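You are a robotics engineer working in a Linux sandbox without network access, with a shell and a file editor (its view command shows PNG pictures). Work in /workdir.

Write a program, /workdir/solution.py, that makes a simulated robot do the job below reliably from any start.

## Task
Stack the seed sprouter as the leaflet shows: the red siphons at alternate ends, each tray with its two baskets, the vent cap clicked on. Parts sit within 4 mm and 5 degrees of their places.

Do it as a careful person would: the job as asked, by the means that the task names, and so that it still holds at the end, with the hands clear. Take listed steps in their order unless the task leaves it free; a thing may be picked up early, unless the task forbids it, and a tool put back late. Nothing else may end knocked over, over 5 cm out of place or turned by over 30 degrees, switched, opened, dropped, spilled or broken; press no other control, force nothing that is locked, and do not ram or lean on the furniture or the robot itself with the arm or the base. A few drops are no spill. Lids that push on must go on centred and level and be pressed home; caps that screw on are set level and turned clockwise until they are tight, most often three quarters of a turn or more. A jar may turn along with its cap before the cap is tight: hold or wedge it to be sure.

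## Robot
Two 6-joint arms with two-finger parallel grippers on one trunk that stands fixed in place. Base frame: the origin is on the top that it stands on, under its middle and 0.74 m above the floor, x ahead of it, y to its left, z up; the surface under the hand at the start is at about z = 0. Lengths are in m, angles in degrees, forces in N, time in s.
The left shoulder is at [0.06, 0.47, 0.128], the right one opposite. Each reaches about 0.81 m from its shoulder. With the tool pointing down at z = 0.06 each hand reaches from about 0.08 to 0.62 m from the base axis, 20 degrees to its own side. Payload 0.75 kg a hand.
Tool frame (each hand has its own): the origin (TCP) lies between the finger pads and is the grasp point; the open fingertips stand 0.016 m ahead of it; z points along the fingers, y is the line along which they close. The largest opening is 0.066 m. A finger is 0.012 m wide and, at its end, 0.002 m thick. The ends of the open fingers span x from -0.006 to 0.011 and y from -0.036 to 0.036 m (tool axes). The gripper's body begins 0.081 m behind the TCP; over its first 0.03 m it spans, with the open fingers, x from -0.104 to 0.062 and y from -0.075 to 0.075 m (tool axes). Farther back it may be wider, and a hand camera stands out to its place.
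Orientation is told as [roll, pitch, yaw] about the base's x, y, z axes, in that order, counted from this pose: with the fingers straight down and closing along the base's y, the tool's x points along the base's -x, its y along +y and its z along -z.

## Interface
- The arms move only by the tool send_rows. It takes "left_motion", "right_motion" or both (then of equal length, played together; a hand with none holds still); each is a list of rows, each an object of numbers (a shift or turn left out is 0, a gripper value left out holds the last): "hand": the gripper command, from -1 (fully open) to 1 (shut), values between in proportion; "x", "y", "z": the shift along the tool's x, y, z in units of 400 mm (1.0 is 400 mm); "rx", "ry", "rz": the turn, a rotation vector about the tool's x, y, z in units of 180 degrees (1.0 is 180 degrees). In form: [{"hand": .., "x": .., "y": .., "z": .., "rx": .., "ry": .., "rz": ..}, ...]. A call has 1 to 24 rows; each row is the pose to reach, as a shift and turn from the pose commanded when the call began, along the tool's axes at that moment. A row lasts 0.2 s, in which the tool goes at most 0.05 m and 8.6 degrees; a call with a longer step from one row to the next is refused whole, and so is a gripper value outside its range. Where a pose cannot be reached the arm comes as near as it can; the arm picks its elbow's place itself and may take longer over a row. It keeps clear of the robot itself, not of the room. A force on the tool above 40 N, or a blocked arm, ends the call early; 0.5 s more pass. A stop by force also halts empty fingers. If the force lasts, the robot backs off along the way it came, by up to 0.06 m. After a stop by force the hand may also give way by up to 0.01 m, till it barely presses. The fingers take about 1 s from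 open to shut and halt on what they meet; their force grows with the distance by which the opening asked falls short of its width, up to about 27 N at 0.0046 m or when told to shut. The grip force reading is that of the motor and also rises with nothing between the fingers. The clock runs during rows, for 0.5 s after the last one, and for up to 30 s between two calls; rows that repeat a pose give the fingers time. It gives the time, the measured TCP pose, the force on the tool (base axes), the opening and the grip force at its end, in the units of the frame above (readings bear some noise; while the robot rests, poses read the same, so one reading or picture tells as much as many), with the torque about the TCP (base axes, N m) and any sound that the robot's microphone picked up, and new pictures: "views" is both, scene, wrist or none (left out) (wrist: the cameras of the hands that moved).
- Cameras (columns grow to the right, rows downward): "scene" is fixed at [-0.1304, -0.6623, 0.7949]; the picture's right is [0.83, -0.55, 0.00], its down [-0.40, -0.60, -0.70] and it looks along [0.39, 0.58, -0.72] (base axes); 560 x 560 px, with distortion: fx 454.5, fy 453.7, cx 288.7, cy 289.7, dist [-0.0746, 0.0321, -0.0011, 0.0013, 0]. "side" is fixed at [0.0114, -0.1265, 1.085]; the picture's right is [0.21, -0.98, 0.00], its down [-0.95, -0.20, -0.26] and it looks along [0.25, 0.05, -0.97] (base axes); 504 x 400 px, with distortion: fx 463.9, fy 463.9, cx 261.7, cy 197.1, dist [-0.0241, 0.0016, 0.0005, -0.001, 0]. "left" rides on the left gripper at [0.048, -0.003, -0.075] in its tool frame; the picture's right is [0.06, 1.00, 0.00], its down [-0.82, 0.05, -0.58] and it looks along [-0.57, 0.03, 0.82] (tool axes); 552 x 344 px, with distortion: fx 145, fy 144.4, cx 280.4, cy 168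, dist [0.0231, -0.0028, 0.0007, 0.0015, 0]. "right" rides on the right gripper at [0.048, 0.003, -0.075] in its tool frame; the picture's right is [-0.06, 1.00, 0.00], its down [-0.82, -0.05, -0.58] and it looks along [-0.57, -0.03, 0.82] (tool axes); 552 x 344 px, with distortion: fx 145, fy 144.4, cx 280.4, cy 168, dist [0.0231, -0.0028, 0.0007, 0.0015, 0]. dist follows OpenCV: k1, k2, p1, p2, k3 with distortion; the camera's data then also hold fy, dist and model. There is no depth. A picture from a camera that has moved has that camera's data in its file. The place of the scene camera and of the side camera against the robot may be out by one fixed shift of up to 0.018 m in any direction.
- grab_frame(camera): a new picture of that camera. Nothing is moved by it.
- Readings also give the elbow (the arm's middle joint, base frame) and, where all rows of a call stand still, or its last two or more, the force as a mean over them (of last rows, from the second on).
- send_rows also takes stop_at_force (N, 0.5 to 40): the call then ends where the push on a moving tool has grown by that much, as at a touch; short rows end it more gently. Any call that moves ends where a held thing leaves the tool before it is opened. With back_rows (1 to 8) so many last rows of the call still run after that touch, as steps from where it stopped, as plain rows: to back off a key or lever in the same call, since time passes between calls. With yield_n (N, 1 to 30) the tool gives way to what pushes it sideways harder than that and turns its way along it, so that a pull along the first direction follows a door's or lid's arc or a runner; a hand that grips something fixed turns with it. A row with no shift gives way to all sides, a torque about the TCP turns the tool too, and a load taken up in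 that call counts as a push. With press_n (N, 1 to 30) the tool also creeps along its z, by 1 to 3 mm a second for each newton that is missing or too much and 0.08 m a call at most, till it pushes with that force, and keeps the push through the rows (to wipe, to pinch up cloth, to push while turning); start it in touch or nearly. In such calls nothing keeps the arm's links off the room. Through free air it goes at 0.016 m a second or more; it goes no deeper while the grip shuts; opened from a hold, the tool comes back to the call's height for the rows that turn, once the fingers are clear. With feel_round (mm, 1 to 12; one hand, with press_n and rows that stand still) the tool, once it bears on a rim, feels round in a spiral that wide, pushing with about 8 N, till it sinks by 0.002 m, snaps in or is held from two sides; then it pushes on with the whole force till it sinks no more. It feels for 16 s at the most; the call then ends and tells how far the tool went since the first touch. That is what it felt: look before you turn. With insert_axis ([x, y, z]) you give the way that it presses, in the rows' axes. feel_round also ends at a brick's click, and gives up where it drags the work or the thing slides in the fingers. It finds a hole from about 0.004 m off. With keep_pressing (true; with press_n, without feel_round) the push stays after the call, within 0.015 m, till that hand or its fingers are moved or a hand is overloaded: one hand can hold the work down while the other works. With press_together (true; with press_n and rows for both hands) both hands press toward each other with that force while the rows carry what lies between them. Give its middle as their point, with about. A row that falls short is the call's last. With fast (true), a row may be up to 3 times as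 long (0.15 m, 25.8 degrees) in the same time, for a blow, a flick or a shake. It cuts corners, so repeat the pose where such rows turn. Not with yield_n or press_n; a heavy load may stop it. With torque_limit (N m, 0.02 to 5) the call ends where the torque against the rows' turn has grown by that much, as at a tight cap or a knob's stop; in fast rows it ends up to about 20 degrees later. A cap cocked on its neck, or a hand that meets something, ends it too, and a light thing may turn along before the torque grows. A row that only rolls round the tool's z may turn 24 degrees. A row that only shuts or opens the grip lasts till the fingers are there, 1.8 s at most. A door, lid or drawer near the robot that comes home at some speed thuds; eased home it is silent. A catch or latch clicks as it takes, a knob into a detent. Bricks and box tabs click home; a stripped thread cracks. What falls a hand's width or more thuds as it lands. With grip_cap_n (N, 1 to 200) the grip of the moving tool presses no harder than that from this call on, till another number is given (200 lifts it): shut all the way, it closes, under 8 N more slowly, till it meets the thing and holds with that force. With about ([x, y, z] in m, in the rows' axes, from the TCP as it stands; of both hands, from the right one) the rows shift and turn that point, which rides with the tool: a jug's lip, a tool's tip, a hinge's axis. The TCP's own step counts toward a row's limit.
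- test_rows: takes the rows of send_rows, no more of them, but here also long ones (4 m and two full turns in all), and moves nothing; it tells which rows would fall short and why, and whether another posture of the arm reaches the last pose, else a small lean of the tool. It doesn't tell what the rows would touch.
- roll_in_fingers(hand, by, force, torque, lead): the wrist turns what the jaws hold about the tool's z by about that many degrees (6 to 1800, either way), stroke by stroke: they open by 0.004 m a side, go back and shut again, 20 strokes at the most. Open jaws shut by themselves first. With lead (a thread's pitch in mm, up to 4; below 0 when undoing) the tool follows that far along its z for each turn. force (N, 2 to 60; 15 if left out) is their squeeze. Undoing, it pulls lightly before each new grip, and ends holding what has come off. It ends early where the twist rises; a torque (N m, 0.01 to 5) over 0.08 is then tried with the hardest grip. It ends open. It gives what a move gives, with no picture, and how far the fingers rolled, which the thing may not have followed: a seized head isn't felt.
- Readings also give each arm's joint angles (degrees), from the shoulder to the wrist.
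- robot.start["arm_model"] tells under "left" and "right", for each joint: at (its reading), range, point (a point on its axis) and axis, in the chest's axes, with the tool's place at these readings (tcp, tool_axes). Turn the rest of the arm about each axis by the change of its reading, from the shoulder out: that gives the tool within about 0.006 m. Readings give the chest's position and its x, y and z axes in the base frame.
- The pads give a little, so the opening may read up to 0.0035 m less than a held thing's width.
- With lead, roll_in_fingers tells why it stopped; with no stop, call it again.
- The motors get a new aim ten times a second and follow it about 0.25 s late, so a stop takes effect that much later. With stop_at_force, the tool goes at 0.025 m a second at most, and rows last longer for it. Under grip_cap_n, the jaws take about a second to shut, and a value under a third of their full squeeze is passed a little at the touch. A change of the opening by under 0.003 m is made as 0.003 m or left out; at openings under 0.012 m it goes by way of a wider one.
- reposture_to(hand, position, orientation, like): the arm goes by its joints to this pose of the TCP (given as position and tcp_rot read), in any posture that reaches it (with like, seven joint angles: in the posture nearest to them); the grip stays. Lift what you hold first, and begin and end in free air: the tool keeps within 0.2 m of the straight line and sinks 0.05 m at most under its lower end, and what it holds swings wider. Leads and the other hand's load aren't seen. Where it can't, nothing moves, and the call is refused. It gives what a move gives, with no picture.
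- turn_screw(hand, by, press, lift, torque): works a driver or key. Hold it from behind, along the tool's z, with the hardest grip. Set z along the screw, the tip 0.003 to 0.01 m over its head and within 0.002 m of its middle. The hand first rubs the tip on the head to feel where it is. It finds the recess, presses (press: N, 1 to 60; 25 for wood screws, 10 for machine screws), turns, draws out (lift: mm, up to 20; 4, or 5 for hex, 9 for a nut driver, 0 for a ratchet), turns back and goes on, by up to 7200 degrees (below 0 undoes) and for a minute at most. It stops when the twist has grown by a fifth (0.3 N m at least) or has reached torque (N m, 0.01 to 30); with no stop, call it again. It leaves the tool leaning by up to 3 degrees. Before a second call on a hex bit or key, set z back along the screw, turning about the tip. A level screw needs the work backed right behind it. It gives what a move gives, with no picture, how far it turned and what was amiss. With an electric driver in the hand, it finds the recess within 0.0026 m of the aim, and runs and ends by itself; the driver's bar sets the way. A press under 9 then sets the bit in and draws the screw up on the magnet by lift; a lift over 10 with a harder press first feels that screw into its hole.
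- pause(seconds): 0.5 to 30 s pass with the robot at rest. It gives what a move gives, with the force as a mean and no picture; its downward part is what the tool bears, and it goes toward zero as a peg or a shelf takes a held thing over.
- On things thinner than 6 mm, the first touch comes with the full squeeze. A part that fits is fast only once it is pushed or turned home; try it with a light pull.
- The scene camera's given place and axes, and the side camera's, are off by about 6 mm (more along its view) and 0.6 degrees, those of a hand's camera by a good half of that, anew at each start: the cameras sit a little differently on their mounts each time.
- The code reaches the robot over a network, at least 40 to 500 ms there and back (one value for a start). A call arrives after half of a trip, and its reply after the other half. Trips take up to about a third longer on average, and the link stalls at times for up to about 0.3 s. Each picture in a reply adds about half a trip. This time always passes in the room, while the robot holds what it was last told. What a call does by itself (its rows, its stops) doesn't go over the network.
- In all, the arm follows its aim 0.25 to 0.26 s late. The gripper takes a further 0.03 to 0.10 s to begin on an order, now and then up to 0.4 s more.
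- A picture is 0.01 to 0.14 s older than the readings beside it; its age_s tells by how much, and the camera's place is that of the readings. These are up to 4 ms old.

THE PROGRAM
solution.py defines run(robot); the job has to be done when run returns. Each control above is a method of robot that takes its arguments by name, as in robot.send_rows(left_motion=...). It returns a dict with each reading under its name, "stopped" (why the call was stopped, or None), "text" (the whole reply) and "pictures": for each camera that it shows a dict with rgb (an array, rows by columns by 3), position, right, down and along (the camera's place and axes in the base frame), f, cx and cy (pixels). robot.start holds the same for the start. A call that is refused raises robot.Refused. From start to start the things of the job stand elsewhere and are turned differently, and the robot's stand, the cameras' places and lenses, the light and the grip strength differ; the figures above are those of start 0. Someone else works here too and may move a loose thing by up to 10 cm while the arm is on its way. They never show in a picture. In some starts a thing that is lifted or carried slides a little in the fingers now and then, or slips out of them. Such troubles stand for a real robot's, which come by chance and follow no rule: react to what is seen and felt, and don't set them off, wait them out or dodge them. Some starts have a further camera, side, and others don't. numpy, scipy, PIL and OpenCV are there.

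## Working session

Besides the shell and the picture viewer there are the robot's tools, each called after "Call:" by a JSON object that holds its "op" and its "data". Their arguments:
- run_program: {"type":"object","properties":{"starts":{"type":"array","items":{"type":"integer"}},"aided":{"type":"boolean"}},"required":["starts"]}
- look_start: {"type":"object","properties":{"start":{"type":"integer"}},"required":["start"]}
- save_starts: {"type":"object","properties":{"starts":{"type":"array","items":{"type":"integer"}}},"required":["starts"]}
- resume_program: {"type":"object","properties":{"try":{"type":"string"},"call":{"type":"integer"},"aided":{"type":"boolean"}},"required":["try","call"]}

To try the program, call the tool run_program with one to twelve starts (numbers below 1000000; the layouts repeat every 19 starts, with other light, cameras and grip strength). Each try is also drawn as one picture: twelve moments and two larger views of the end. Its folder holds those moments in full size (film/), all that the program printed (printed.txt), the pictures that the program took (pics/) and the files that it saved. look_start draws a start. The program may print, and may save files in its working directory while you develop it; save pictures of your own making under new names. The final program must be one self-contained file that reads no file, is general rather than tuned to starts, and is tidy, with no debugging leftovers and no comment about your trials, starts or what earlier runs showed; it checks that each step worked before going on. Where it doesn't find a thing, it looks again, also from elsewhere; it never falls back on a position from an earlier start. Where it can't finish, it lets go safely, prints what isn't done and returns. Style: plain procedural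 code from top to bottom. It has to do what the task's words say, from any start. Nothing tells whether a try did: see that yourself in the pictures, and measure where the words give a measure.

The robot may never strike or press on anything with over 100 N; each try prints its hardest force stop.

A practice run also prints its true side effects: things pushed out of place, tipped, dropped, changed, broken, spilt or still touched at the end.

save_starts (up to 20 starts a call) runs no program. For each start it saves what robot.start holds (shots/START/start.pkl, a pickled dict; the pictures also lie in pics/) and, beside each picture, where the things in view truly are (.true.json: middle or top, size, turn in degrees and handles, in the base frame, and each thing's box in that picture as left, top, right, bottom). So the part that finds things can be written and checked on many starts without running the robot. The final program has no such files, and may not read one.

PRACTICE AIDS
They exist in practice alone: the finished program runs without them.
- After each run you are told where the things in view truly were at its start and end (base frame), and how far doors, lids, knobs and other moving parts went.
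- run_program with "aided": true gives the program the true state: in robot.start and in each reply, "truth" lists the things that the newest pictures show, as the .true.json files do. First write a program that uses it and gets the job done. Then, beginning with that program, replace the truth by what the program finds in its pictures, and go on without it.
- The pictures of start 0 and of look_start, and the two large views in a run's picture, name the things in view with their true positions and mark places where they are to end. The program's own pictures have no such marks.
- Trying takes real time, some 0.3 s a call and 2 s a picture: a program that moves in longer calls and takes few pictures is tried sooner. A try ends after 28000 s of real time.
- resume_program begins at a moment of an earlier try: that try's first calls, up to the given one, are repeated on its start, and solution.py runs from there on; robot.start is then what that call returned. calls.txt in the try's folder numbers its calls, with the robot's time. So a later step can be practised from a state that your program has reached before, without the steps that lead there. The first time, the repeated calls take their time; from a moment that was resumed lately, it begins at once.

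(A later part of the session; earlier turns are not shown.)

```bash
cd /workdir && cat src/p2*.py src/p3*.py
```

```text
# ---------------------------------------------------------------- the arms

# Joints: waist, shoulder, elbow, forearm roll, wrist pitch, wrist roll; all 0 points straight up.
AXES = (Z, Y, Y, Z, Y, Z)
DOWN = np.diag([-1.0, 1.0, -1.0])
OPEN = 0.066
ARMS = {}


def make_arm(start, name):
    model = start["arm_model"][name]
    points = np.array(model["point"] + [model["tcp"]]) + start["chest position"]
    upper, fore, hand = (norm(points[b] - points[a]) for a, b in ((1, 3), (3, 5), (5, 7)))
    arm = dict(name=name, side=np.sign(points[1, 1]), shoulder=points[1], held=None,
               offsets=(0, 0, upper, fore, 0, 0), lengths=(upper, fore, hand),
               trim=np.zeros((2, 6)), synced=False, resting=False, snapped=False, plan=None)
    take_readings(arm, start)
    arm["mount"] = inv(arm["read"]) @ camera_pose(start["pictures"][name])
    errors = [spread(4, 4, 1.0, 0.1)]
    for axis, offset in zip(AXES, (1.5, 2, 2, 2.5, 2.5, 3)):
        errors.append(np.diag(np.r_[np.full(3, 0.6 * MM), (0.2 + axis * offset) * DEG]) ** 2)
    errors += [spread(3, 3, 0.4, 0.4), spread(0, 0, 0, 0)]
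    arm["errors"] = [add_node({}, np.eye(4), cov) for cov in errors]
    # The joints' errors largely cancel at the fingertips.
    frames = chain(arm, arm["q"])
    jacobian = np.zeros((3, len(FILTER["cov"])))
    for node, frame in zip(arm["errors"], frames[:7]):
        jacobian[:, node["at"]] = adjoint(inv(frames[7]) @ frame)[:3]
    narrow_filter(jacobian, np.eye(3) * (5 * MM) ** 2)
    return arm


def chain(arm, q, true=True):
    """The frames of the base, the six links and the tool: as they truly lie, or as read."""
    errors = [node["T"] for node in arm["errors"]] if true else [np.eye(4)] * 7
    frames = [pose(arm["shoulder"]) @ errors[0]]
    for axis, offset, angle, error in zip(AXES, arm["offsets"], q, errors[1:]):
        frames.append(frames[-1] @ pose(Z * offset, axis * angle) @ error)
    return frames + [frames[-1] @ pose(Z * arm["lengths"][2])]


def tool_pose(arm):
    return chain(arm, arm["q"])[-1]


def model_joints(arm, T):
    """The joints of the error-free arm for a tool pose; stretched if it is out of reach."""
    upper, fore, hand = arm["lengths"]
    wrist = T[:3, 3] - hand * T[:3, 2] - arm["shoulder"]
    bend = np.arccos(np.clip((wrist @ wrist - upper ** 2 - fore ** 2) / (2 * upper * fore), -1, 1))
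    waist = np.arctan2(wrist[1], wrist[0])
    lean = np.arctan2(norm(wrist[:2]), wrist[2])
    lean -= np.arctan2(fore * np.sin(bend), upper + fore * np.cos(bend))
    R = (pose(turn=Z * waist) @ pose(turn=Y * (lean + bend)))[:3, :3].T @ T[:3, :3]
    return np.array([waist, lean, bend, np.arctan2(R[1, 2], R[0, 2]),
                     np.arccos(np.clip(R[2, 2], -1, 1)), np.arctan2(R[2, 1], -R[2, 0])])


def true_joints(arm, T, rounds):
    """The readings at which the tool truly stands at T."""
    aim = T
    q = model_joints(arm, aim)
    for _ in range(rounds):
        aim = chain(arm, q, true=False)[-1] @ inv(chain(arm, q)[-1]) @ T
        q = model_joints(arm, aim)
    return q


def joints_for(arm, T, rounds=3):
    q = true_joints(arm, T, rounds)
    return q if room_in_joints(q) > 0 else None


def reach(arm, T):
    q = joints_for(arm, T)
    if q is None:
        raise Trouble(f"the {arm['name']} arm does not reach")
    return q


def room_in_joints(q):
    low = np.array([-140, -50, 14, -120, 15, -171]) * DEG
    high = np.array([140, 78, 155, 120, 122, 171]) * DEG
    return min((q - low).min(), (high - q).min())


def take_readings(arm, reply):
    name = arm["name"]
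    arm["read"] = pose(reply[name + "_position"])
    turn = Rotation.from_euler("xyz", reply[name + "_tcp_rot"], degrees=True)
    arm["read"][:3, :3] = turn.as_matrix() @ DOWN
    arm["q"] = model_joints(arm, arm["read"])
    arm["width"], arm["push"] = reply[name + "_width"], reply[name + "_force"][2]
    arm["snapped"] |= "snap" in str(reply.get("heard"))


def lead(arm, q, way):
    """How far each joint's command has to lie from it to move it up (way 1), down (-1) or not (0)."""
    out = arm["lengths"][0] * np.sin(q[1]) + arm["lengths"][1] * np.sin(q[1] + q[2])
    up = np.array([0.1, 0.3 - 1.2 * out, 0, 0.15, 0.15, 0.12]) * DEG + arm["trim"][0]
    down = np.array([-0.1, -0.15 - 5 * out, -0.8, -0.15, -0.3, -0.2]) * DEG + arm["trim"][1]
    return (up + down) / 2 + way * (up - down) / 2


def reposture(robot, arm, q):
    """Goes to the joints q by a command that does not depend on the one before."""
    order = q + lead(arm, q, np.sign(q - arm["q"]))
    T = chain(arm, order, true=False)[-1]
    angles = Rotation.from_matrix(T[:3, :3] @ DOWN).as_euler("xyz", degrees=True)
    reply = robot.reposture_to(hand=arm["name"], position=T[:3, 3].tolist(),
                               orientation=angles.tolist())
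    take_readings(arm, reply)
    arm.update(order=order, synced=not reply["stopped"])


def send(robot, arm, orders):
    """Commands the joints orders, one a row."""
    for first in range(0, len(orders), 24):
        part = orders[first:first + 24]
        base = inv(chain(arm, arm["order"], true=False)[-1])
        steps = [twist(base @ chain(arm, q, true=False)[-1]) / np.repeat([0.4, np.pi], 3)
                 for q in part]
        rows = [dict(zip(("x", "y", "z", "rx", "ry", "rz"), step.tolist())) for step in steps]
        reply = robot.send_rows(**{arm["name"] + "_motion": rows})
        take_readings(arm, reply)
        arm["order"] = part[-1]
        if reply["stopped"] or "out of reach" in reply["text"]:
            arm.update(order=arm["q"], synced=False)
            raise Trouble(f"the {arm['name']} arm was stopped on its way")


def follow(robot, arm, path, step=40 * MM, learn=True):
    """Moves through the joint readings in path, at most step a row.

    A joint that is to stand still is commanded to the middle of its friction, where it sticks best.
    """
    orders, before = [arm["order"]], arm["q"]
    for q in path:
        way = np.sign(q - before) * (abs(q - before) > 1e-5)
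        begin, end = before + lead(arm, before, way), q + lead(arm, q, way)
        count = rows_needed(arm, before, q, step)
        for order in np.linspace(begin, end, count + 1)[1:]:
            parts = rows_needed(arm, orders[-1], order, 48 * MM, 8.4 * DEG)
            orders += list(np.linspace(orders[-1], order, parts + 1)[1:])
        before = q
    send(robot, arm, orders[1:] + orders[-1:])
    if learn:
        missing = np.clip(path[-1] - arm["q"], -0.6 * DEG, 0.6 * DEG)
        arm["trim"] += 0.3 * missing * [way > 0, way < 0]


def rows_needed(arm, a, b, step, turn=7 * DEG):
    tools = [chain(arm, a + (b - a) * s, true=False)[-1] for s in np.linspace(0, 1, 5)]
    moves = [twist(inv(p) @ q) for p, q in zip(tools, tools[1:])]
    return 1 + int(4 * max(max(norm(m[:3]) / step, norm(m[3:]) / turn) for m in moves))


def set_grip(robot, arm, width):
    """Opens the fingers to width; 0 shuts them on what lies between."""
    row = dict(hand=float(np.clip(1 - 2 * width / OPEN, -1, 1)))
    take_readings(arm, robot.send_rows(**{arm["name"] + "_motion": [row]}))


# ---------------------------------------------------------------- pictures

SEEN = 0.6
FAINTEST = 2.0


def camera_pose(picture):
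    T = pose(picture["position"])
    axes = np.array([picture["right"], picture["down"], picture["along"]]).T
    T[:3, :3] = Rotation.from_matrix(axes).as_matrix()
    return T


def pixels(view, points):
    """Projects points given in the camera's frame."""
    lens = view["lens"]
    depth = np.maximum(points[..., 2], 1e-4)
    x, y = np.clip(points[..., 0] / depth, -3, 3), np.clip(points[..., 1] / depth, -3, 3)
    k1, k2, p1, p2, k3 = lens["dist"]
    r2 = np.minimum(x * x + y * y, 7)
    gain = 1 + r2 * (k1 + r2 * (k2 + r2 * k3))
    u = lens["f"] * (x * gain + 2 * p1 * x * y + p2 * (r2 + 2 * x * x)) + lens["cx"]
    v = lens["fy"] * (y * gain + p1 * (r2 + 2 * y * y) + 2 * p2 * x * y) + lens["cy"]
    return np.stack([u, v], -1).astype(np.float32)


def sample(image, uv, border=cv2.BORDER_REPLICATE):
    if len(uv) == 0:
        return np.zeros(uv.shape[:-1] + image.shape[2:], np.float32)
    if uv.ndim == 2:
        return sample(image, uv[None], border)[0]
    return cv2.remap(image, uv.astype(np.float32), None, cv2.INTER_LINEAR, borderMode=border)


def camera_frames(view):
    """The frames at which the nodes of the arm's errors act; the last one is the camera."""
    arm = view["arm"]
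    frames = chain(arm, view["q"])
    mount = frames[7] @ arm["mount"] @ arm["errors"][7]["T"]
    return frames[:7] + [mount, mount @ arm["errors"][8]["T"]]


def make_view(arm, picture):
    """Prepares a picture: its colours are balanced so that the mat is grey."""
    view = dict(arm=arm, lens=picture, width=arm["width"],
                q=model_joints(arm, camera_pose(picture) @ inv(arm["mount"])))
    open_view(view)
    rgb = cv2.GaussianBlur(picture["rgb"].astype(np.float32), (0, 0), 0.6)
    ground = np.mgrid[-0.1:0.7:0.01, -0.55:0.55:0.01, 0:1].reshape(3, -1).T
    uv = pixels(view, apply(inv(camera_frames(view)[-1]), ground))
    seen = sample(rgb, uv[sample(view["free"], uv, cv2.BORDER_CONSTANT) > 0.99])
    if arm["held"] is None and len(seen) > 100:
        arm["mat"] = np.median(seen[seen.sum(1) <= np.percentile(seen.sum(1), 60)], axis=0) + 1
    mat = arm["mat"]
    view["rgb"] = rgb * (mat.mean() / mat)
    view["mat"] = mat.mean()
    view["channels"] = {name: view["rgb"] @ np.float32(mix) for name, mix in CHANNELS.items()}
    light = view["channels"]["pale"] + np.float32(view["mat"])
    for name, channel in view["channels"].items():
        channel *= 80 / view["mat"] if name == "pale" else 160 / light
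    return view


def open_view(view):
    """Gives the view an error of its own in the filter, and masks the fingers."""
    arm = view["arm"]
    reset_node(arm["errors"][8], np.eye(4), spread(0.3, 0.3, 0.12, 0.12))
    to_camera = inv(arm["mount"] @ arm["errors"][7]["T"])
    free = np.zeros(view["lens"]["rgb"].shape[:2], np.float32)
    free[2:-2, 2:-2] = 1
    for piece in finger_pieces(view["width"]):
        points = apply(to_camera, piece)
        points = np.vstack([points + d * MM for d in (X, -X, Y, -Y)])
        cv2.fillConvexPoly(free, cv2.convexHull(pixels(view, points).astype(np.int32)), 0)
    view["free"] = cv2.erode(free, np.ones((3, 3)))


def world_pose(thing):
    """A held thing's pose is kept in the frame of its hand's camera."""
    arm = thing["hand"]
    if arm is None:
        return thing["T"]
    return tool_pose(arm) @ arm["mount"] @ arm["errors"][7]["T"] @ thing["T"]


def predict(view, thing):
    """The thing's pose in the camera's frame, and how the filter's nodes move it."""
    jacobian = np.zeros((6, len(FILTER["cov"])))
    if "at" in thing:
        jacobian[:, thing["at"]] = np.eye(6)
    if thing["hand"] is view["arm"]:
        return thing["T"], jacobian
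    frames = camera_frames(view)
    to_thing = inv(world_pose(thing))
    for node, frame in zip(view["arm"]["errors"], frames):
        jacobian[:, node["at"]] = -adjoint(to_thing @ frame)
    return inv(to_thing @ frames[-1]), jacobian


def neighbours(view, thing):
    """The other things near the line of sight, with their poses in the camera's frame."""
    to_camera = inv(camera_frames(view)[-1])
    poses = [(other, other["T"] if other["hand"] is view["arm"] else to_camera @ world_pose(other))
             for other in THINGS if other is not thing and other is not thing.get("inside")]
    middle = apply(predict(view, thing)[0], thing["body"]["middle"])
    near = []
    for other, T in poses:
        centre = apply(T, other["body"]["middle"])
        apart = np.arccos(np.clip(centre @ middle / norm(centre) / norm(middle), -1, 1))
        if apart < 0.1 + 1.3 * (other["radius"] / norm(centre) + thing["radius"] / norm(middle)):
            near.append((other, T))
    return near


def visible_outline(view, thing, T, others):
    """The free part of a thing's outline: pixels, outward normals, and their motion per twist."""
    step = 2 * max(norm(T[:3, 3]), 0.08) / view["lens"]["f"]
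    step = min(step, thing["radius"] / 6)
    points, tangent, normal = silhouette(thing["shape"], inv(T)[:3, 3], step)
    total = len(points)
    uv = pixels(view, apply(T, points))
    keep = (sample(view["free"], uv, cv2.BORDER_CONSTANT) > 0.99) & (apply(T, points)[:, 2] > 0.02)
    for other, U in others:
        confusing = thing["channel"] in ("pale", other["channel"]) and thing["kind"] != "cap"
        for out in (0, 1.2 * step):
            probe = apply(inv(U) @ T, points + normal * out)
            keep &= entry(other["body"], inv(U)[:3, 3], probe) >= (np.inf if confusing else 1)
    points, tangent, normal, uv = points[keep], tangent[keep], normal[keep], uv[keep]
    motion = np.stack([pixels(view, apply(T, points + d * MM)) - pixels(view, apply(T, points - d * MM))
                       for d in (X, Y, Z)], -1) / (2 * MM)
    along = np.einsum("nij,nj->ni", motion, tangent)
    across = np.c_[along[:, 1], -along[:, 0]] / (norm(along, axis=1)[:, None] + 1e-9)
    across *= np.sign(np.einsum("ni,nij,nj->n", across, motion, normal))[:, None]
    push = np.einsum("ni,nij->nj", across, motion)
    return uv, across, np.c_[push, np.cross(points, push)], len(uv) / max(total, 1)


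def nearest_edges(view, channel, uv, across, reach):
    """Along each normal, the offset and the strength of the best edge that is brighter inside."""
    s = np.arange(-2 * reach.max(initial=1) - 1, 2 * reach.max(initial=1) + 1.01, 0.25)
    line = uv[:, None] + s[:, None] * across[:, None]
    profile = sample(view["channels"][channel], line)
    free = sample(view["free"], line, cv2.BORDER_CONSTANT)[:, 2:-2] > 0.5
    slope, s = (profile[:, :-4] - profile[:, 4:]) * free, s[2:-2]
    left, middle, right = slope[:, :-2], slope[:, 1:-1], slope[:, 2:]
    peak = (middle >= left) & (middle > right) & (middle > 0) & free[:, :-2] & free[:, 2:]
    worth = np.sqrt(middle * peak) * np.exp(-0.5 * (s[1:-1] / reach[:, None]) ** 2)
    i, k = np.arange(len(uv)), worth.argmax(1)
    a, b, c = left[i, k], middle[i, k], right[i, k]
    return s[1:-1][k] + 0.125 * np.clip((a - c) / (a - 2 * b + c - 1e-9), -1, 1), b * peak[i, k]


def fit_outlines(view, things):
    """Fits the things' outlines to the picture together, within what the filter allows.

    Gives a record for each thing that is in view, and the prior covariance of their twists.
    """
    fits = []
    for thing in things:
        T, jacobian = predict(view, thing)
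        fit = dict(thing=thing, T=T, jacobian=jacobian, others=neighbours(view, thing))
        if len(visible_outline(view, thing, T, fit["others"])[0]) >= 12:
            fits.append(fit)
    if not fits:
        return [], None
    # Each fit has seven unknowns: the twist, and how far the edges are shifted outward by blur.
    jacobian = np.vstack([np.pad(fit["jacobian"], ((0, 1), (0, 0))) for fit in fits])
    prior = jacobian @ FILTER["cov"] @ jacobian.T
    for k, fit in enumerate(fits):
        fit["rows"] = slice(7 * k, 7 * k + 7)
        prior[fit["rows"], fit["rows"]] += model_error(fit["thing"], fit["T"])
    stiffness, x = inv(prior), np.zeros(len(prior))
    for limit in (12, 7, 4.5, 3, 2, 1.3, 1, 1):
        for fit in fits:
            match_edges(view, fit, x[fit["rows"]], prior[fit["rows"], fit["rows"]], limit)
        for narrowing in (1, 0.5, 0.3, 0.3):
            information, pull = stiffness.copy(), np.zeros(len(x))
            for fit in fits:
                J, rows = fit["motion"], fit["rows"]
                miss = (J @ x[rows] - fit["goal"]) / np.maximum(0.35, narrowing * fit["reach"])
                weight = fit["clear"] / (1 + miss ** 2) / (0.3 ** 2 * max(1, len(J) / 40))
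                fit["information"], fit["pull"] = (J.T * weight) @ J, (J.T * weight) @ fit["goal"]
                information[rows, rows] += fit["information"]
                pull[rows] = fit["pull"]
            x = np.linalg.solve(information, pull)
    for fit in fits:
        fit["shift"] = x[fit["rows"]]
        fit["support"] = support(fit)
    return fits, prior


def model_error(thing, T):
    """How far one fit may be off for reasons that all its edges share."""
    far = norm(T[:3, 3])
    cov = np.pad(spread(0.05 + 0.5 * far, 0.05 + 0.5 * far, 0.1 + 2 * far, 0.1 + 0.5 * far), (0, 1))
    cov[:3, :3] += np.outer(inv(T)[:3, 3], inv(T)[:3, 3]) * 0.004 ** 2
    cov[6, 6] = 0.3 ** 2
    if "at" not in thing:
        cov[:6, :6] += thing["doubt"]
    return cov


def match_edges(view, fit, shift, prior, limit):
    thing = fit["thing"]
    T = fit["T"] @ pose(shift[:3], shift[3:6])
    uv, across, motion, fit["share"] = visible_outline(view, thing, T, fit["others"])
    motion = np.c_[motion, np.ones(len(uv))]
    reach = np.clip(1.5 * np.sqrt(np.einsum("ni,ij,nj->n", motion, prior, motion)), 1, limit)
    offset, strength = nearest_edges(view, thing["channel"], uv, across, reach)
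    fit.update(motion=motion, reach=reach, goal=offset + motion[:, :6] @ shift[:6],
               clear=strength > FAINTEST, strength=strength)


def support(fit):
    """The share of the outline that lies on an edge, in the direction where it is least."""
    if len(fit["goal"]) < 12 or abs(fit["shift"][6]) > 1:
        return 0.0
    good = fit["clear"] & (abs(fit["motion"] @ fit["shift"] - fit["goal"]) < 0.9)
    level = fit["motion"][:, [0, 1, 5]] / [1, 1, fit["thing"]["radius"]]
    floor = np.eye(3) * 0.02 * (level ** 2).sum()
    ratio = np.linalg.solve(level.T @ level + floor, level[good].T @ level[good] + floor * good.mean())
    return np.linalg.eigvals(ratio).real.min()


def observe(view, things):
    """Refines the filter with those outlines that are seen where expected. Gives all fits."""
    fits, prior = fit_outlines(view, things)
    taken = [fit for fit in fits if fit["support"] > SEEN]
    if taken:
        rows = np.concatenate([np.r_[fit["rows"]] for fit in taken])
        prior = prior[np.ix_(rows, rows)]
        posterior = inv(inv(prior) + block_diag(*(fit["information"] for fit in taken)))
        jacobian = np.vstack([np.pad(fit["jacobian"], ((0, 1), (0, 0))) for fit in taken])
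        shift = posterior @ np.concatenate([fit["pull"] for fit in taken])
        update_filter(jacobian, prior, shift, posterior)
    return fits
```

```bash
cd /workdir && cat src/p4*.py src/p5*.py
```

```text
# ---------------------------------------------------------------- finding things

def new_thing(kind, T, sort=None, channel="pale"):
    body = BODIES[kind]
    return dict(kind=kind, sort=sort, channel=channel, T=T, hand=None, shape=SHAPES.get(kind),
                body=body, radius=norm(body["corners"] - body["middle"], axis=1).max(),
                seen=0, missed=0, stub_votes=0.0, placed=False, base=TABLE)


def forget(thing):
    THINGS[:] = [other for other in THINGS if other is not thing]


def on_plane(view, image, xs, ys, z):
    """The image as it lies on a level plane, and where it is in free view."""
    grid = np.stack(np.meshgrid(xs, ys, [z], indexing="ij"), -1)[:, :, 0]
    points = apply(inv(camera_frames(view)[-1]), grid)
    uv = pixels(view, points)
    free = (sample(view["free"], uv, cv2.BORDER_CONSTANT) > 0.99) & (points[..., 2] > 0.02)
    return sample(image, uv), free


def edge_maps(view, channel, xs, ys, z, slack):
    """For 24 directions, how well an edge that faces that way shows near each cell of a plane."""
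    image, free = on_plane(view, view["channels"][channel], xs, ys, z)
    gx, gy = cv2.Sobel(image, -1, 0, 1, scale=1 / 8), cv2.Sobel(image, -1, 1, 0, scale=1 / 8)
    size = np.sqrt(gx * gx + gy * gy + 3.0 ** 2)
    maps = []
    for a in np.arange(24) * np.pi / 12:
        facing = np.maximum(-(gx * np.float32(np.cos(a)) + gy * np.float32(np.sin(a))) / size, 0)
        near = cv2.dilate(facing * facing * facing * free, np.ones((slack, slack)))
        maps.append(np.where(free, near, np.float32(np.nan)))
    return np.array(maps)


def candidates(view, sort, level):
    """The most likely poses of a sort of part that stands on a level plane."""
    kind, _, channel, _ = SORTS[sort]
    rings = np.array(OUTLINES[kind]) * MM + Z * level
    if kind in ROUND:
        facing, along, yaws = np.arange(12) * np.pi / 6, 0, [0.0]
    else:
        facing, along = np.repeat(np.arange(4) * np.pi / 2, 6), np.tile(np.linspace(-0.75, 0.75, 6), 4)
        yaws = np.arange(0, 180, 6) * DEG
    unit = np.array([np.cos(facing) - along * np.sin(facing), np.sin(facing) + along * np.cos(facing)])
    cell, cells, border = 2.5 * MM, 170, 48
    eye = camera_frames(view)[-1][:3, 3]
    xs, ys = (eye[k] + np.arange(-cells, cells + 1) * cell for k in (0, 1))
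    maps = [edge_maps(view, channel, xs, ys, z, 5 if length > 0.1 else 3) for length, _, z in rings]
    inside, free = on_plane(view, view["channels"][channel], xs, ys, (level + rings[0, 2]) / 2)
    likely = cv2.dilate(inside * free, np.ones((7, 7))) > (100 if channel == "pale" else 10)
    stride = 1 if kind in ROUND else 2
    i, j = np.array(np.nonzero(likely[border:-border:stride, border:-border:stride])) * stride + border
    found = []
    for yaw in yaws:
        angle, edges, outward = facing + yaw, [], []
        for (length, width, z), edge_map in zip(rings, maps):
            offsets = upright(0, 0, 0, yaw)[:2, :2] @ (unit * [[length], [width]]) / 2 / cell
            I, J = np.round(offsets)[:, None].astype(int) + np.array([i, j])[:, :, None]
            edges.append(edge_map[np.round(angle * 12 / np.pi).astype(int) % 24, I, J])
            outward.append(((I - cells) * np.cos(angle) + (J - cells) * np.sin(angle)) / (eye[2] - z))
        edge = np.where(outward[0] > outward[1], *edges)
        score = np.nan_to_num(edge, nan=0.25).mean(1) * (np.isnan(edge).mean(1) < 0.45)
        found += [(score[k], xs[i[k]], ys[j[k]], yaw) for k in np.nonzero(score > 0.4)[0]]
    best = []
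    for _, x, y, yaw in sorted(found, reverse=True):
        if len(best) < 6 and all(np.hypot(x - T[0, 3], y - T[1, 3]) > 15 * MM for T in best):
            best.append(upright(x, y, level, yaw))
    return best


def tint(view, T, points):
    uv = pixels(view, apply(T, points))
    colours = sample(view["rgb"], uv[sample(view["free"], uv, cv2.BORDER_CONSTANT) > 0.99])
    if len(colours) < 6:
        return np.full(2, np.nan)
    r, g, b = np.median(colours, axis=0)
    return np.array([r - g, (r + g) / 2 - b]) * 3 / (r + g + b + 1)


def looks_right(view, thing, T):
    """Whether the colours in and around the outline at T are those of the part on the mat."""
    points, _, normal = silhouette(thing["shape"], inv(T)[:3, 3], thing["radius"] / 8)
    middle = thing["shape"][0]["middle"]
    within = tint(view, T, middle + (points - middle) * (0.92 if thing["kind"] == "basket" else 0.6))
    own = SORTS[thing["sort"]][3]
    return (norm(within - own) < 0.15 + 0.5 * norm(own)
            and norm(tint(view, T, points + normal * 8 * MM)) < 0.3)


def overlap(a, b):
    """Whether the middle of one thing stands within the other."""
    for outer, inner in ((a, b), (b, a)):
        point = apply(inv(world_pose(outer)) @ world_pose(inner), inner["body"]["middle"])
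        if distance(outer["body"], point) < 4 * MM:
            return True
    return False


def discover(view, sort, level=0.0, inside=None):
    """Gives the parts of a sort that the view shows and that are not yet known."""
    kind, _, channel, _ = SORTS[sort]
    found = []
    for T in candidates(view, sort, level):
        thing = new_thing(kind, T, sort, channel)
        thing.update(doubt=spread(3, 0.05, 0.02, 3), inside=inside)
        if any(overlap(thing, other) for other in THINGS if other is not inside):
            continue
        for fit in fit_outlines(view, [thing])[0]:
            relative = fit["T"] @ pose(fit["shift"][:3], fit["shift"][3:6])
            if fit["support"] > 0.68 and fit["share"] > 0.55 and looks_right(view, thing, relative):
                add_node(thing, T, spread(100, 0.05, 0.02, 60))
                jacobian = predict(view, thing)[1][[0, 1, 5]]
                narrow_filter(jacobian, np.diag([4 * MM, 4 * MM, 4 * DEG]) ** 2)
                THINGS.append(thing)
                found.append(thing)
    return found


def turn_about(thing):
    half_turn = upright(0, 0, 0, np.pi)
    thing["T"] = thing["T"] @ half_turn
    FILTER["cov"][thing["at"]] = adjoint(half_turn) @ FILTER["cov"][thing["at"]]
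    FILTER["cov"][:, thing["at"]] = FILTER["cov"][:, thing["at"]] @ adjoint(half_turn).T


def vote_on_stub(view, tray):
    """Turns a tray about if the black hole of its stub shows at the other end."""
    T = predict(view, tray)[0]
    holes = np.mgrid[-3:3.1, -3:3.1, 0:1].reshape(3, -1).T * MM
    for end in (1, -1):
        centres = holes + STUB * (end, 1, 1)
        uv = pixels(view, apply(T, centres[:, None] + np.vstack([0 * X, disc(9, 0)])))
        if sample(view["free"], uv, cv2.BORDER_CONSTANT).min() > 0.99:
            pale = sample(view["channels"]["pale"], uv)
            dark = (1 - pale[:, 0] / np.percentile(pale[:, 1:], 30, axis=1)).max()
            tray["stub_votes"] += end * (min(dark, 0.3) - 0.08)
    if tray["stub_votes"] < 0:
        tray["stub_votes"] *= -1
        turn_about(tray)


def track(view):
    """Refines everything that is near, and counts what was and what was not seen."""
    near = [thing for thing in THINGS if thing["shape"] and thing["hand"] in (None, view["arm"])
            and norm(predict(view, thing)[0][:3, 3]) < 0.45]
    for thing in THINGS:
        thing["fit"] = None
    for fit in observe(view, near):
        thing = fit["thing"]
        thing["fit"] = fit
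        if fit["support"] > SEEN:
            thing["seen"] += 1
            if thing["kind"] == "tray" and thing["hand"] is None and not thing["placed"]:
                vote_on_stub(view, thing)
        elif fit["support"] < 0.35 and fit["share"] > 0.5:
            thing["missed"] += 1


def of_sort(sort):
    return [thing for thing in THINGS if thing["sort"] == sort]


def merit(thing):
    """How much speaks for a thing being there."""
    return thing["seen"] - 2 * thing["missed"]


def study(views, sorts):
    """Goes through the views, finds the parts of these sorts, and keeps the best of each."""
    for thing in THINGS:
        thing.update(seen=0, missed=0, stub_votes=0.0)
    for view in views:
        open_view(view)
        track(view)
        wanted = [sort for sort in sorts if sum(merit(thing) > 2 for thing in of_sort(sort)) < SORTS[sort][1]]
        if sum((discover(view, sort) for sort in wanted), []):
            track(view)
        for thing in list(THINGS):
            if thing["missed"] > thing["seen"]:
                forget(thing)
    for sort in sorts:
        for rank, thing in enumerate(sorted(of_sort(sort), key=merit, reverse=True)):
            if rank >= SORTS[sort][1] or merit(thing) < 1:
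                forget(thing)


def find_leaflet(views):
    """The leaflet's foot is a straight edge with the mat in front of it, and it has two ends."""
    cell = 5 * MM
    xs, ys = np.arange(0.3, 0.75, cell), np.arange(-0.7, 0.7, cell)
    total, weight = np.zeros((2, len(xs), len(ys)), np.float32)
    for view in views:
        pale, free = on_plane(view, view["channels"]["pale"], xs, ys, 0.0)
        behind, before = np.roll(pale, -1, 0), np.roll(pale, 1, 0)
        free &= np.roll(free, -1, 0) & np.roll(free, 1, 0)
        total += free * np.clip(np.log((behind + 1) / (before + 1)) / 0.4, 0, 1)
        weight += free
    edge = total / (weight + 0.5)
    best = (0, 0, 0, 0)
    for slant in np.arange(-20, 21) * DEG:
        kernel = np.zeros((41, 121), np.float32)
        for s in range(-56, 57):
            kernel[20 - round(s * np.sin(slant)), 60 + round(s * np.cos(slant))] += 1 if abs(s) <= 42 else -1
        score = cv2.filter2D(edge, -1, kernel / 85, borderType=cv2.BORDER_CONSTANT)
        i, j = np.unravel_index(score.argmax(), score.shape)
        best = max(best, (score[i, j], xs[i], ys[j], slant))
    score, x, y, slant = best
    if score > 0.3:
        THINGS.append(new_thing("leaflet", upright(x, y, 0, slant - np.pi / 2) @ pose(Y * 96.5 * MM)))
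    return score


# ---------------------------------------------------------------- moving among the things

def block(xs, ys, zs, step=15):
    """Points on the faces of a box, from measures in mm."""
    axes = [np.linspace(low, high, 2 + int((high - low) / step)) for low, high in (xs, ys, zs)]
    grid = np.stack(np.meshgrid(*axes), -1).reshape(-1, 3)
    return grid[((grid == grid.min(0)) | (grid == grid.max(0))).any(1)] * MM


HAND = np.vstack([block((-32, 32), (-73, 73), (-113, -81)), block((34, 62), (-15, 15), (-110, -66)),
                  block((-108, -40), (-26, 26), (-155, -98)),
                  block((-40, 40), (-35, 35), (-230, -115), 30)])
FOCUS = pose(np.array([3, 0, 28]) * MM)


def finger_points(width):
    pieces = finger_pieces(width)
    slopes = [np.linspace(piece[:4], piece[4:8], 9).reshape(-1, 3) for piece in pieces[::3]]
    return np.vstack(pieces + slopes)


def load_points(thing, in_tool):
    corners = thing["body"]["corners"]
    return apply(in_tool, block(*np.c_[corners.min(0), corners.max(0)] / MM, 12))


def in_hand(arm):
    """The pose of the held thing in the tool's frame."""
    return inv(tool_pose(arm)) @ world_pose(arm["held"])


def things_near(points, margin):
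    """The standing things that may lie within margin of the points."""
    things = [thing for thing in THINGS if thing["hand"] is None]
    middles = np.array([thing["T"][:3, :3] @ thing["body"]["middle"] + thing["T"][:3, 3] for thing in things])
    beyond = np.maximum(np.maximum(points.min(0) - middles, middles - points.max(0)), 0)
    return [thing for thing, far in zip(things, norm(beyond, axis=1)) if far < thing["radius"] + margin]


def gap_to(thing, points):
    return distance(thing["body"], apply(inv(thing["T"]), points)).min()


def clearance(arm, q, points, near=()):
    """The least gap, up to 30 mm, between the things and the arm with these points of its fingers and load.

    The points may come close to the things in near, and dip into the first of them if it is a tray.
    """
    frames = chain(arm, q)
    body, points = apply(frames[-1], HAND), apply(frames[-1], points)
    forearm = np.linspace(frames[3][:3, 3], frames[5][:3, 3], 8)
    gaps = [30 * MM, body[:, 2].min(), points[:, 2].min() + 25 * MM * bool(near)]
    gaps += [gap_to(thing, forearm) - 40 * MM for thing in things_near(forearm, 70 * MM) if thing["kind"] != "turret"]
    gaps += [gap_to(thing, body) for thing in things_near(body, 30 * MM)]
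    gaps += [gap_to(thing, points) for thing in things_near(points, 30 * MM)
             if not any(thing is other for other in near)]
    if near and near[0]["kind"] == "tray":
        local = apply(inv(near[0]["T"]), points)
        within = (np.array([85, 43]) * MM - abs(local[:, :2])).min(1)
        gaps.append(np.maximum(local[:, 2] - 46 * MM, within).min() + 4 * MM)
    return min(gaps)


def within_reach(arm, T):
    """The pose, drawn in towards the shoulder if it is too far out for the elbow or the wrist."""
    inward = (arm["shoulder"] - T[:3, 3] + arm["lengths"][2] * T[:3, 2]) * (1, 1, 0)
    for _ in range(40):
        q = true_joints(arm, T, 1)
        if q[2] > 17 * DEG and q[4] < 119 * DEG:
            break
        T = pose(inward * 5 * MM / norm(inward)) @ T
    return T


def levelled(T, in_tool):
    """The tool pose T, turned about the held thing so that this stands upright."""
    held = T @ in_tool
    return upright(*held[:3, 3], yaw_of(held)) @ inv(in_tool)


def route(arm, start, goal, points, in_tool=None):
    """The lowest free way between two sets of joints, as a list of joints; None if there is none."""
    count = 2 + rows_needed(arm, start, goal, 25 * MM, 10 * DEG)
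    tools = [chain(arm, q)[-1] for q in np.linspace(start, goal, count)]
    if in_tool is not None:
        tools[1:-1] = [levelled(T, in_tool) for T in tools[1:-1]]
    ends = [(chain(arm, q)[-1][:3, 3], clearance(arm, q, points)) for q in (start, goal)]
    low = min(place[2] for place, _ in ends)
    for height in np.r_[0, np.arange(low + 0.02, 0.36, 0.02)]:
        rise, fall = ([raised(T, lift) for lift in np.arange(0.02, height - T[2, 3], 0.02)]
                      for T in (tools[0], tools[-1]))
        path = [start]
        for T in rise + [raised(T, max(height - T[2, 3], 0)) for T in tools] + fall[::-1]:
            q = joints_for(arm, within_reach(arm, T), 2)
            needed = min([25 * MM] + [gap - 3 * MM + 0.2 * norm(T[:3, 3] - place) for place, gap in ends])
            if q is None or abs(q - path[-1]).max() > 40 * DEG or clearance(arm, q, points) < needed:
                break
            path.append(q)
        else:
            return [q for q in path if min(abs(q - start).max(), abs(q - goal).max()) > 1.5 * DEG] + [goal]
    return None


def detour(arm, start, goal, points, in_tool):
    """A way round: by a pose beside one of its ends, or else by the arm's place of rest."""
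    ends = [chain(arm, q)[-1] for q in (goal, start)]
    shifts = [pose((far * np.cos(a), far * np.sin(a), far / 2))
              for far in (0.06, 0.12) for a in np.array([1, 2, 0, -1, 3, -2]) * arm["side"] * np.pi / 4]
    for via in [joints_for(arm, shift @ T) for shift in shifts for T in ends] + [rest_joints(arm)]:
        if via is not None and clearance(arm, via, points) > 20 * MM:
            there = route(arm, start, via, points, in_tool)
            onward = there and route(arm, via, goal, points, in_tool)
            if onward:
                return there + onward
    return None


def rest_joints(arm):
    return joints_for(arm, hand_at(0.22, arm["side"] * 0.43, 0.24, -arm["side"] * 20 * DEG))


def hand_at(x, y, z, yaw, pitch=0.0):
    T = upright(x, y, z, yaw) @ pose(turn=-Y * pitch)
    T[:3, :3] = T[:3, :3] @ DOWN
    return T


def travel(robot, arm, goal):
    """Takes the arm to the joints goal, over whatever is in the way. The other arm makes room."""
    for other in ARMS.values():
        if other is not arm and not other["resting"]:
            rest(robot, other)
    arm["resting"] = False
    move_freely(robot, arm, goal)


def rest(robot, arm):
    move_freely(robot, arm, rest_joints(arm))
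    arm["resting"] = True


def carried_points(arm):
    """Points of the fingers and of what they hold, in the tool's frame."""
    load = [load_points(arm["held"], in_hand(arm))] if arm["held"] else []
    return np.vstack([finger_points(arm["width"])] + load)


def way_to(arm, goal):
    points, in_tool = carried_points(arm), in_hand(arm) if arm["held"] else None
    return route(arm, arm["q"], goal, points, in_tool) or detour(arm, arm["q"], goal, points, in_tool)


def move_freely(robot, arm, goal):
    if not arm["synced"]:
        reposture(robot, arm, arm["q"])
    path = way_to(arm, goal)
    if path is None:
        raise Trouble(f"the {arm['name']} arm has no free way")
    follow(robot, arm, path)


def miss(arm, q, T):
    """How far the point ahead of the fingers is from where T has it, as a twist in base axes."""
    now, goal = chain(arm, q)[-1] @ FOCUS, T @ FOCUS
    return np.r_[goal[:3, 3] - now[:3, 3], twist(goal @ inv(now))[3:]]


def closest_joints(arm, q, T, free):
    """Brings the tool as near to T as the free joints can; a little tilt is cheap."""
    weights = 1 / np.array([0.15 * MM, 0.15 * MM, 1 * MM, 1 * DEG, 1 * DEG, 0.2 * DEG])
    q = q.copy()
    for _ in range(3):
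        frames = chain(arm, q)
        point = (frames[-1] @ FOCUS)[:3, 3]
        axes = np.array([frame[:3, :3] @ axis for frame, axis in zip(frames[1:], AXES)])
        levers = point - np.array([frame[:3, 3] for frame in frames[1:7]])
        jacobian = np.c_[np.cross(axes, levers), axes].T[:, free]
        q[free] += np.linalg.lstsq(jacobian * weights[:, None], miss(arm, q, T) * weights, rcond=None)[0]
    return q


JERK = np.array([0.15, 0.25, 0.35, 0.11, 0.13, 0.25]) * DEG
BACK = np.array([0, 0, 0, 0.7, 0.9, 0.7]) * DEG


def settle(robot, arm, T, slack=1.0):
    """Brings the tool exactly to T. The joints move in small jerks, so this takes a few tries."""
    for attempt in range(12):
        free = abs(closest_joints(arm, arm["q"], T, np.ones(6, bool)) - arm["q"]) > JERK * slack
        free[3:] = True
        change = closest_joints(arm, arm["q"], T, free) - arm["q"]
        change *= abs(change) > JERK * slack * (1 + 0.05 * attempt)
        if not change.any():
            return
        run_up = np.sign(change) * np.maximum(BACK - abs(change), 0)
        follow(robot, arm, [arm["q"] - run_up] * bool(run_up.any()) + [arm["q"] + change], 10 * MM)


def glide(robot, arm, T, step=10 * MM, learn=True):
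    """Moves the tool straight to T. Joints that would hardly move are left as they are."""
    start = tool_pose(arm)
    shift, turn = twist(inv(start) @ T).reshape(2, 3)
    free = abs(reach(arm, within_reach(arm, T)) - arm["q"]) > JERK
    free[3:] = True
    path = [arm["q"]]
    for s in np.linspace(0, 1, 2 + int(norm(shift) / step))[1:]:
        path.append(closest_joints(arm, path[-1], within_reach(arm, start @ pose(shift * s, turn * s)), free))
    follow(robot, arm, path[1:], step * 1.1, learn)


def swung(arm, T, lift):
    """The pose from which the shoulder alone brings the tool down by lift to T."""
    q = reach(arm, T)
    q[1] -= lift / norm((T @ FOCUS)[:2, 3] - arm["shoulder"][:2])
    return chain(arm, q)[-1]


def dip(robot, arm, T):
    """Lowers the tool to the height of T by the shoulder alone, so that it cannot stray."""
    q = arm["q"].copy()
    q[1] -= miss(arm, q, T)[2] / norm((T @ FOCUS)[:2, 3] - arm["shoulder"][:2])
    follow(robot, arm, [q], 3 * MM, learn=False)


def press_home(robot, arm):
    """Pushes down by the shoulder, harder and harder until a catch snaps, and eases off again."""
    light = arm["order"]
    while not arm["snapped"] and arm["push"] < 24 and arm["order"][1] < light[1] + 7 * DEG:
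        send(robot, arm, [arm["order"] + np.eye(6)[1] * 0.6 * DEG] * 2)
    send(robot, arm, list(np.linspace(arm["order"], light, 5)))
```

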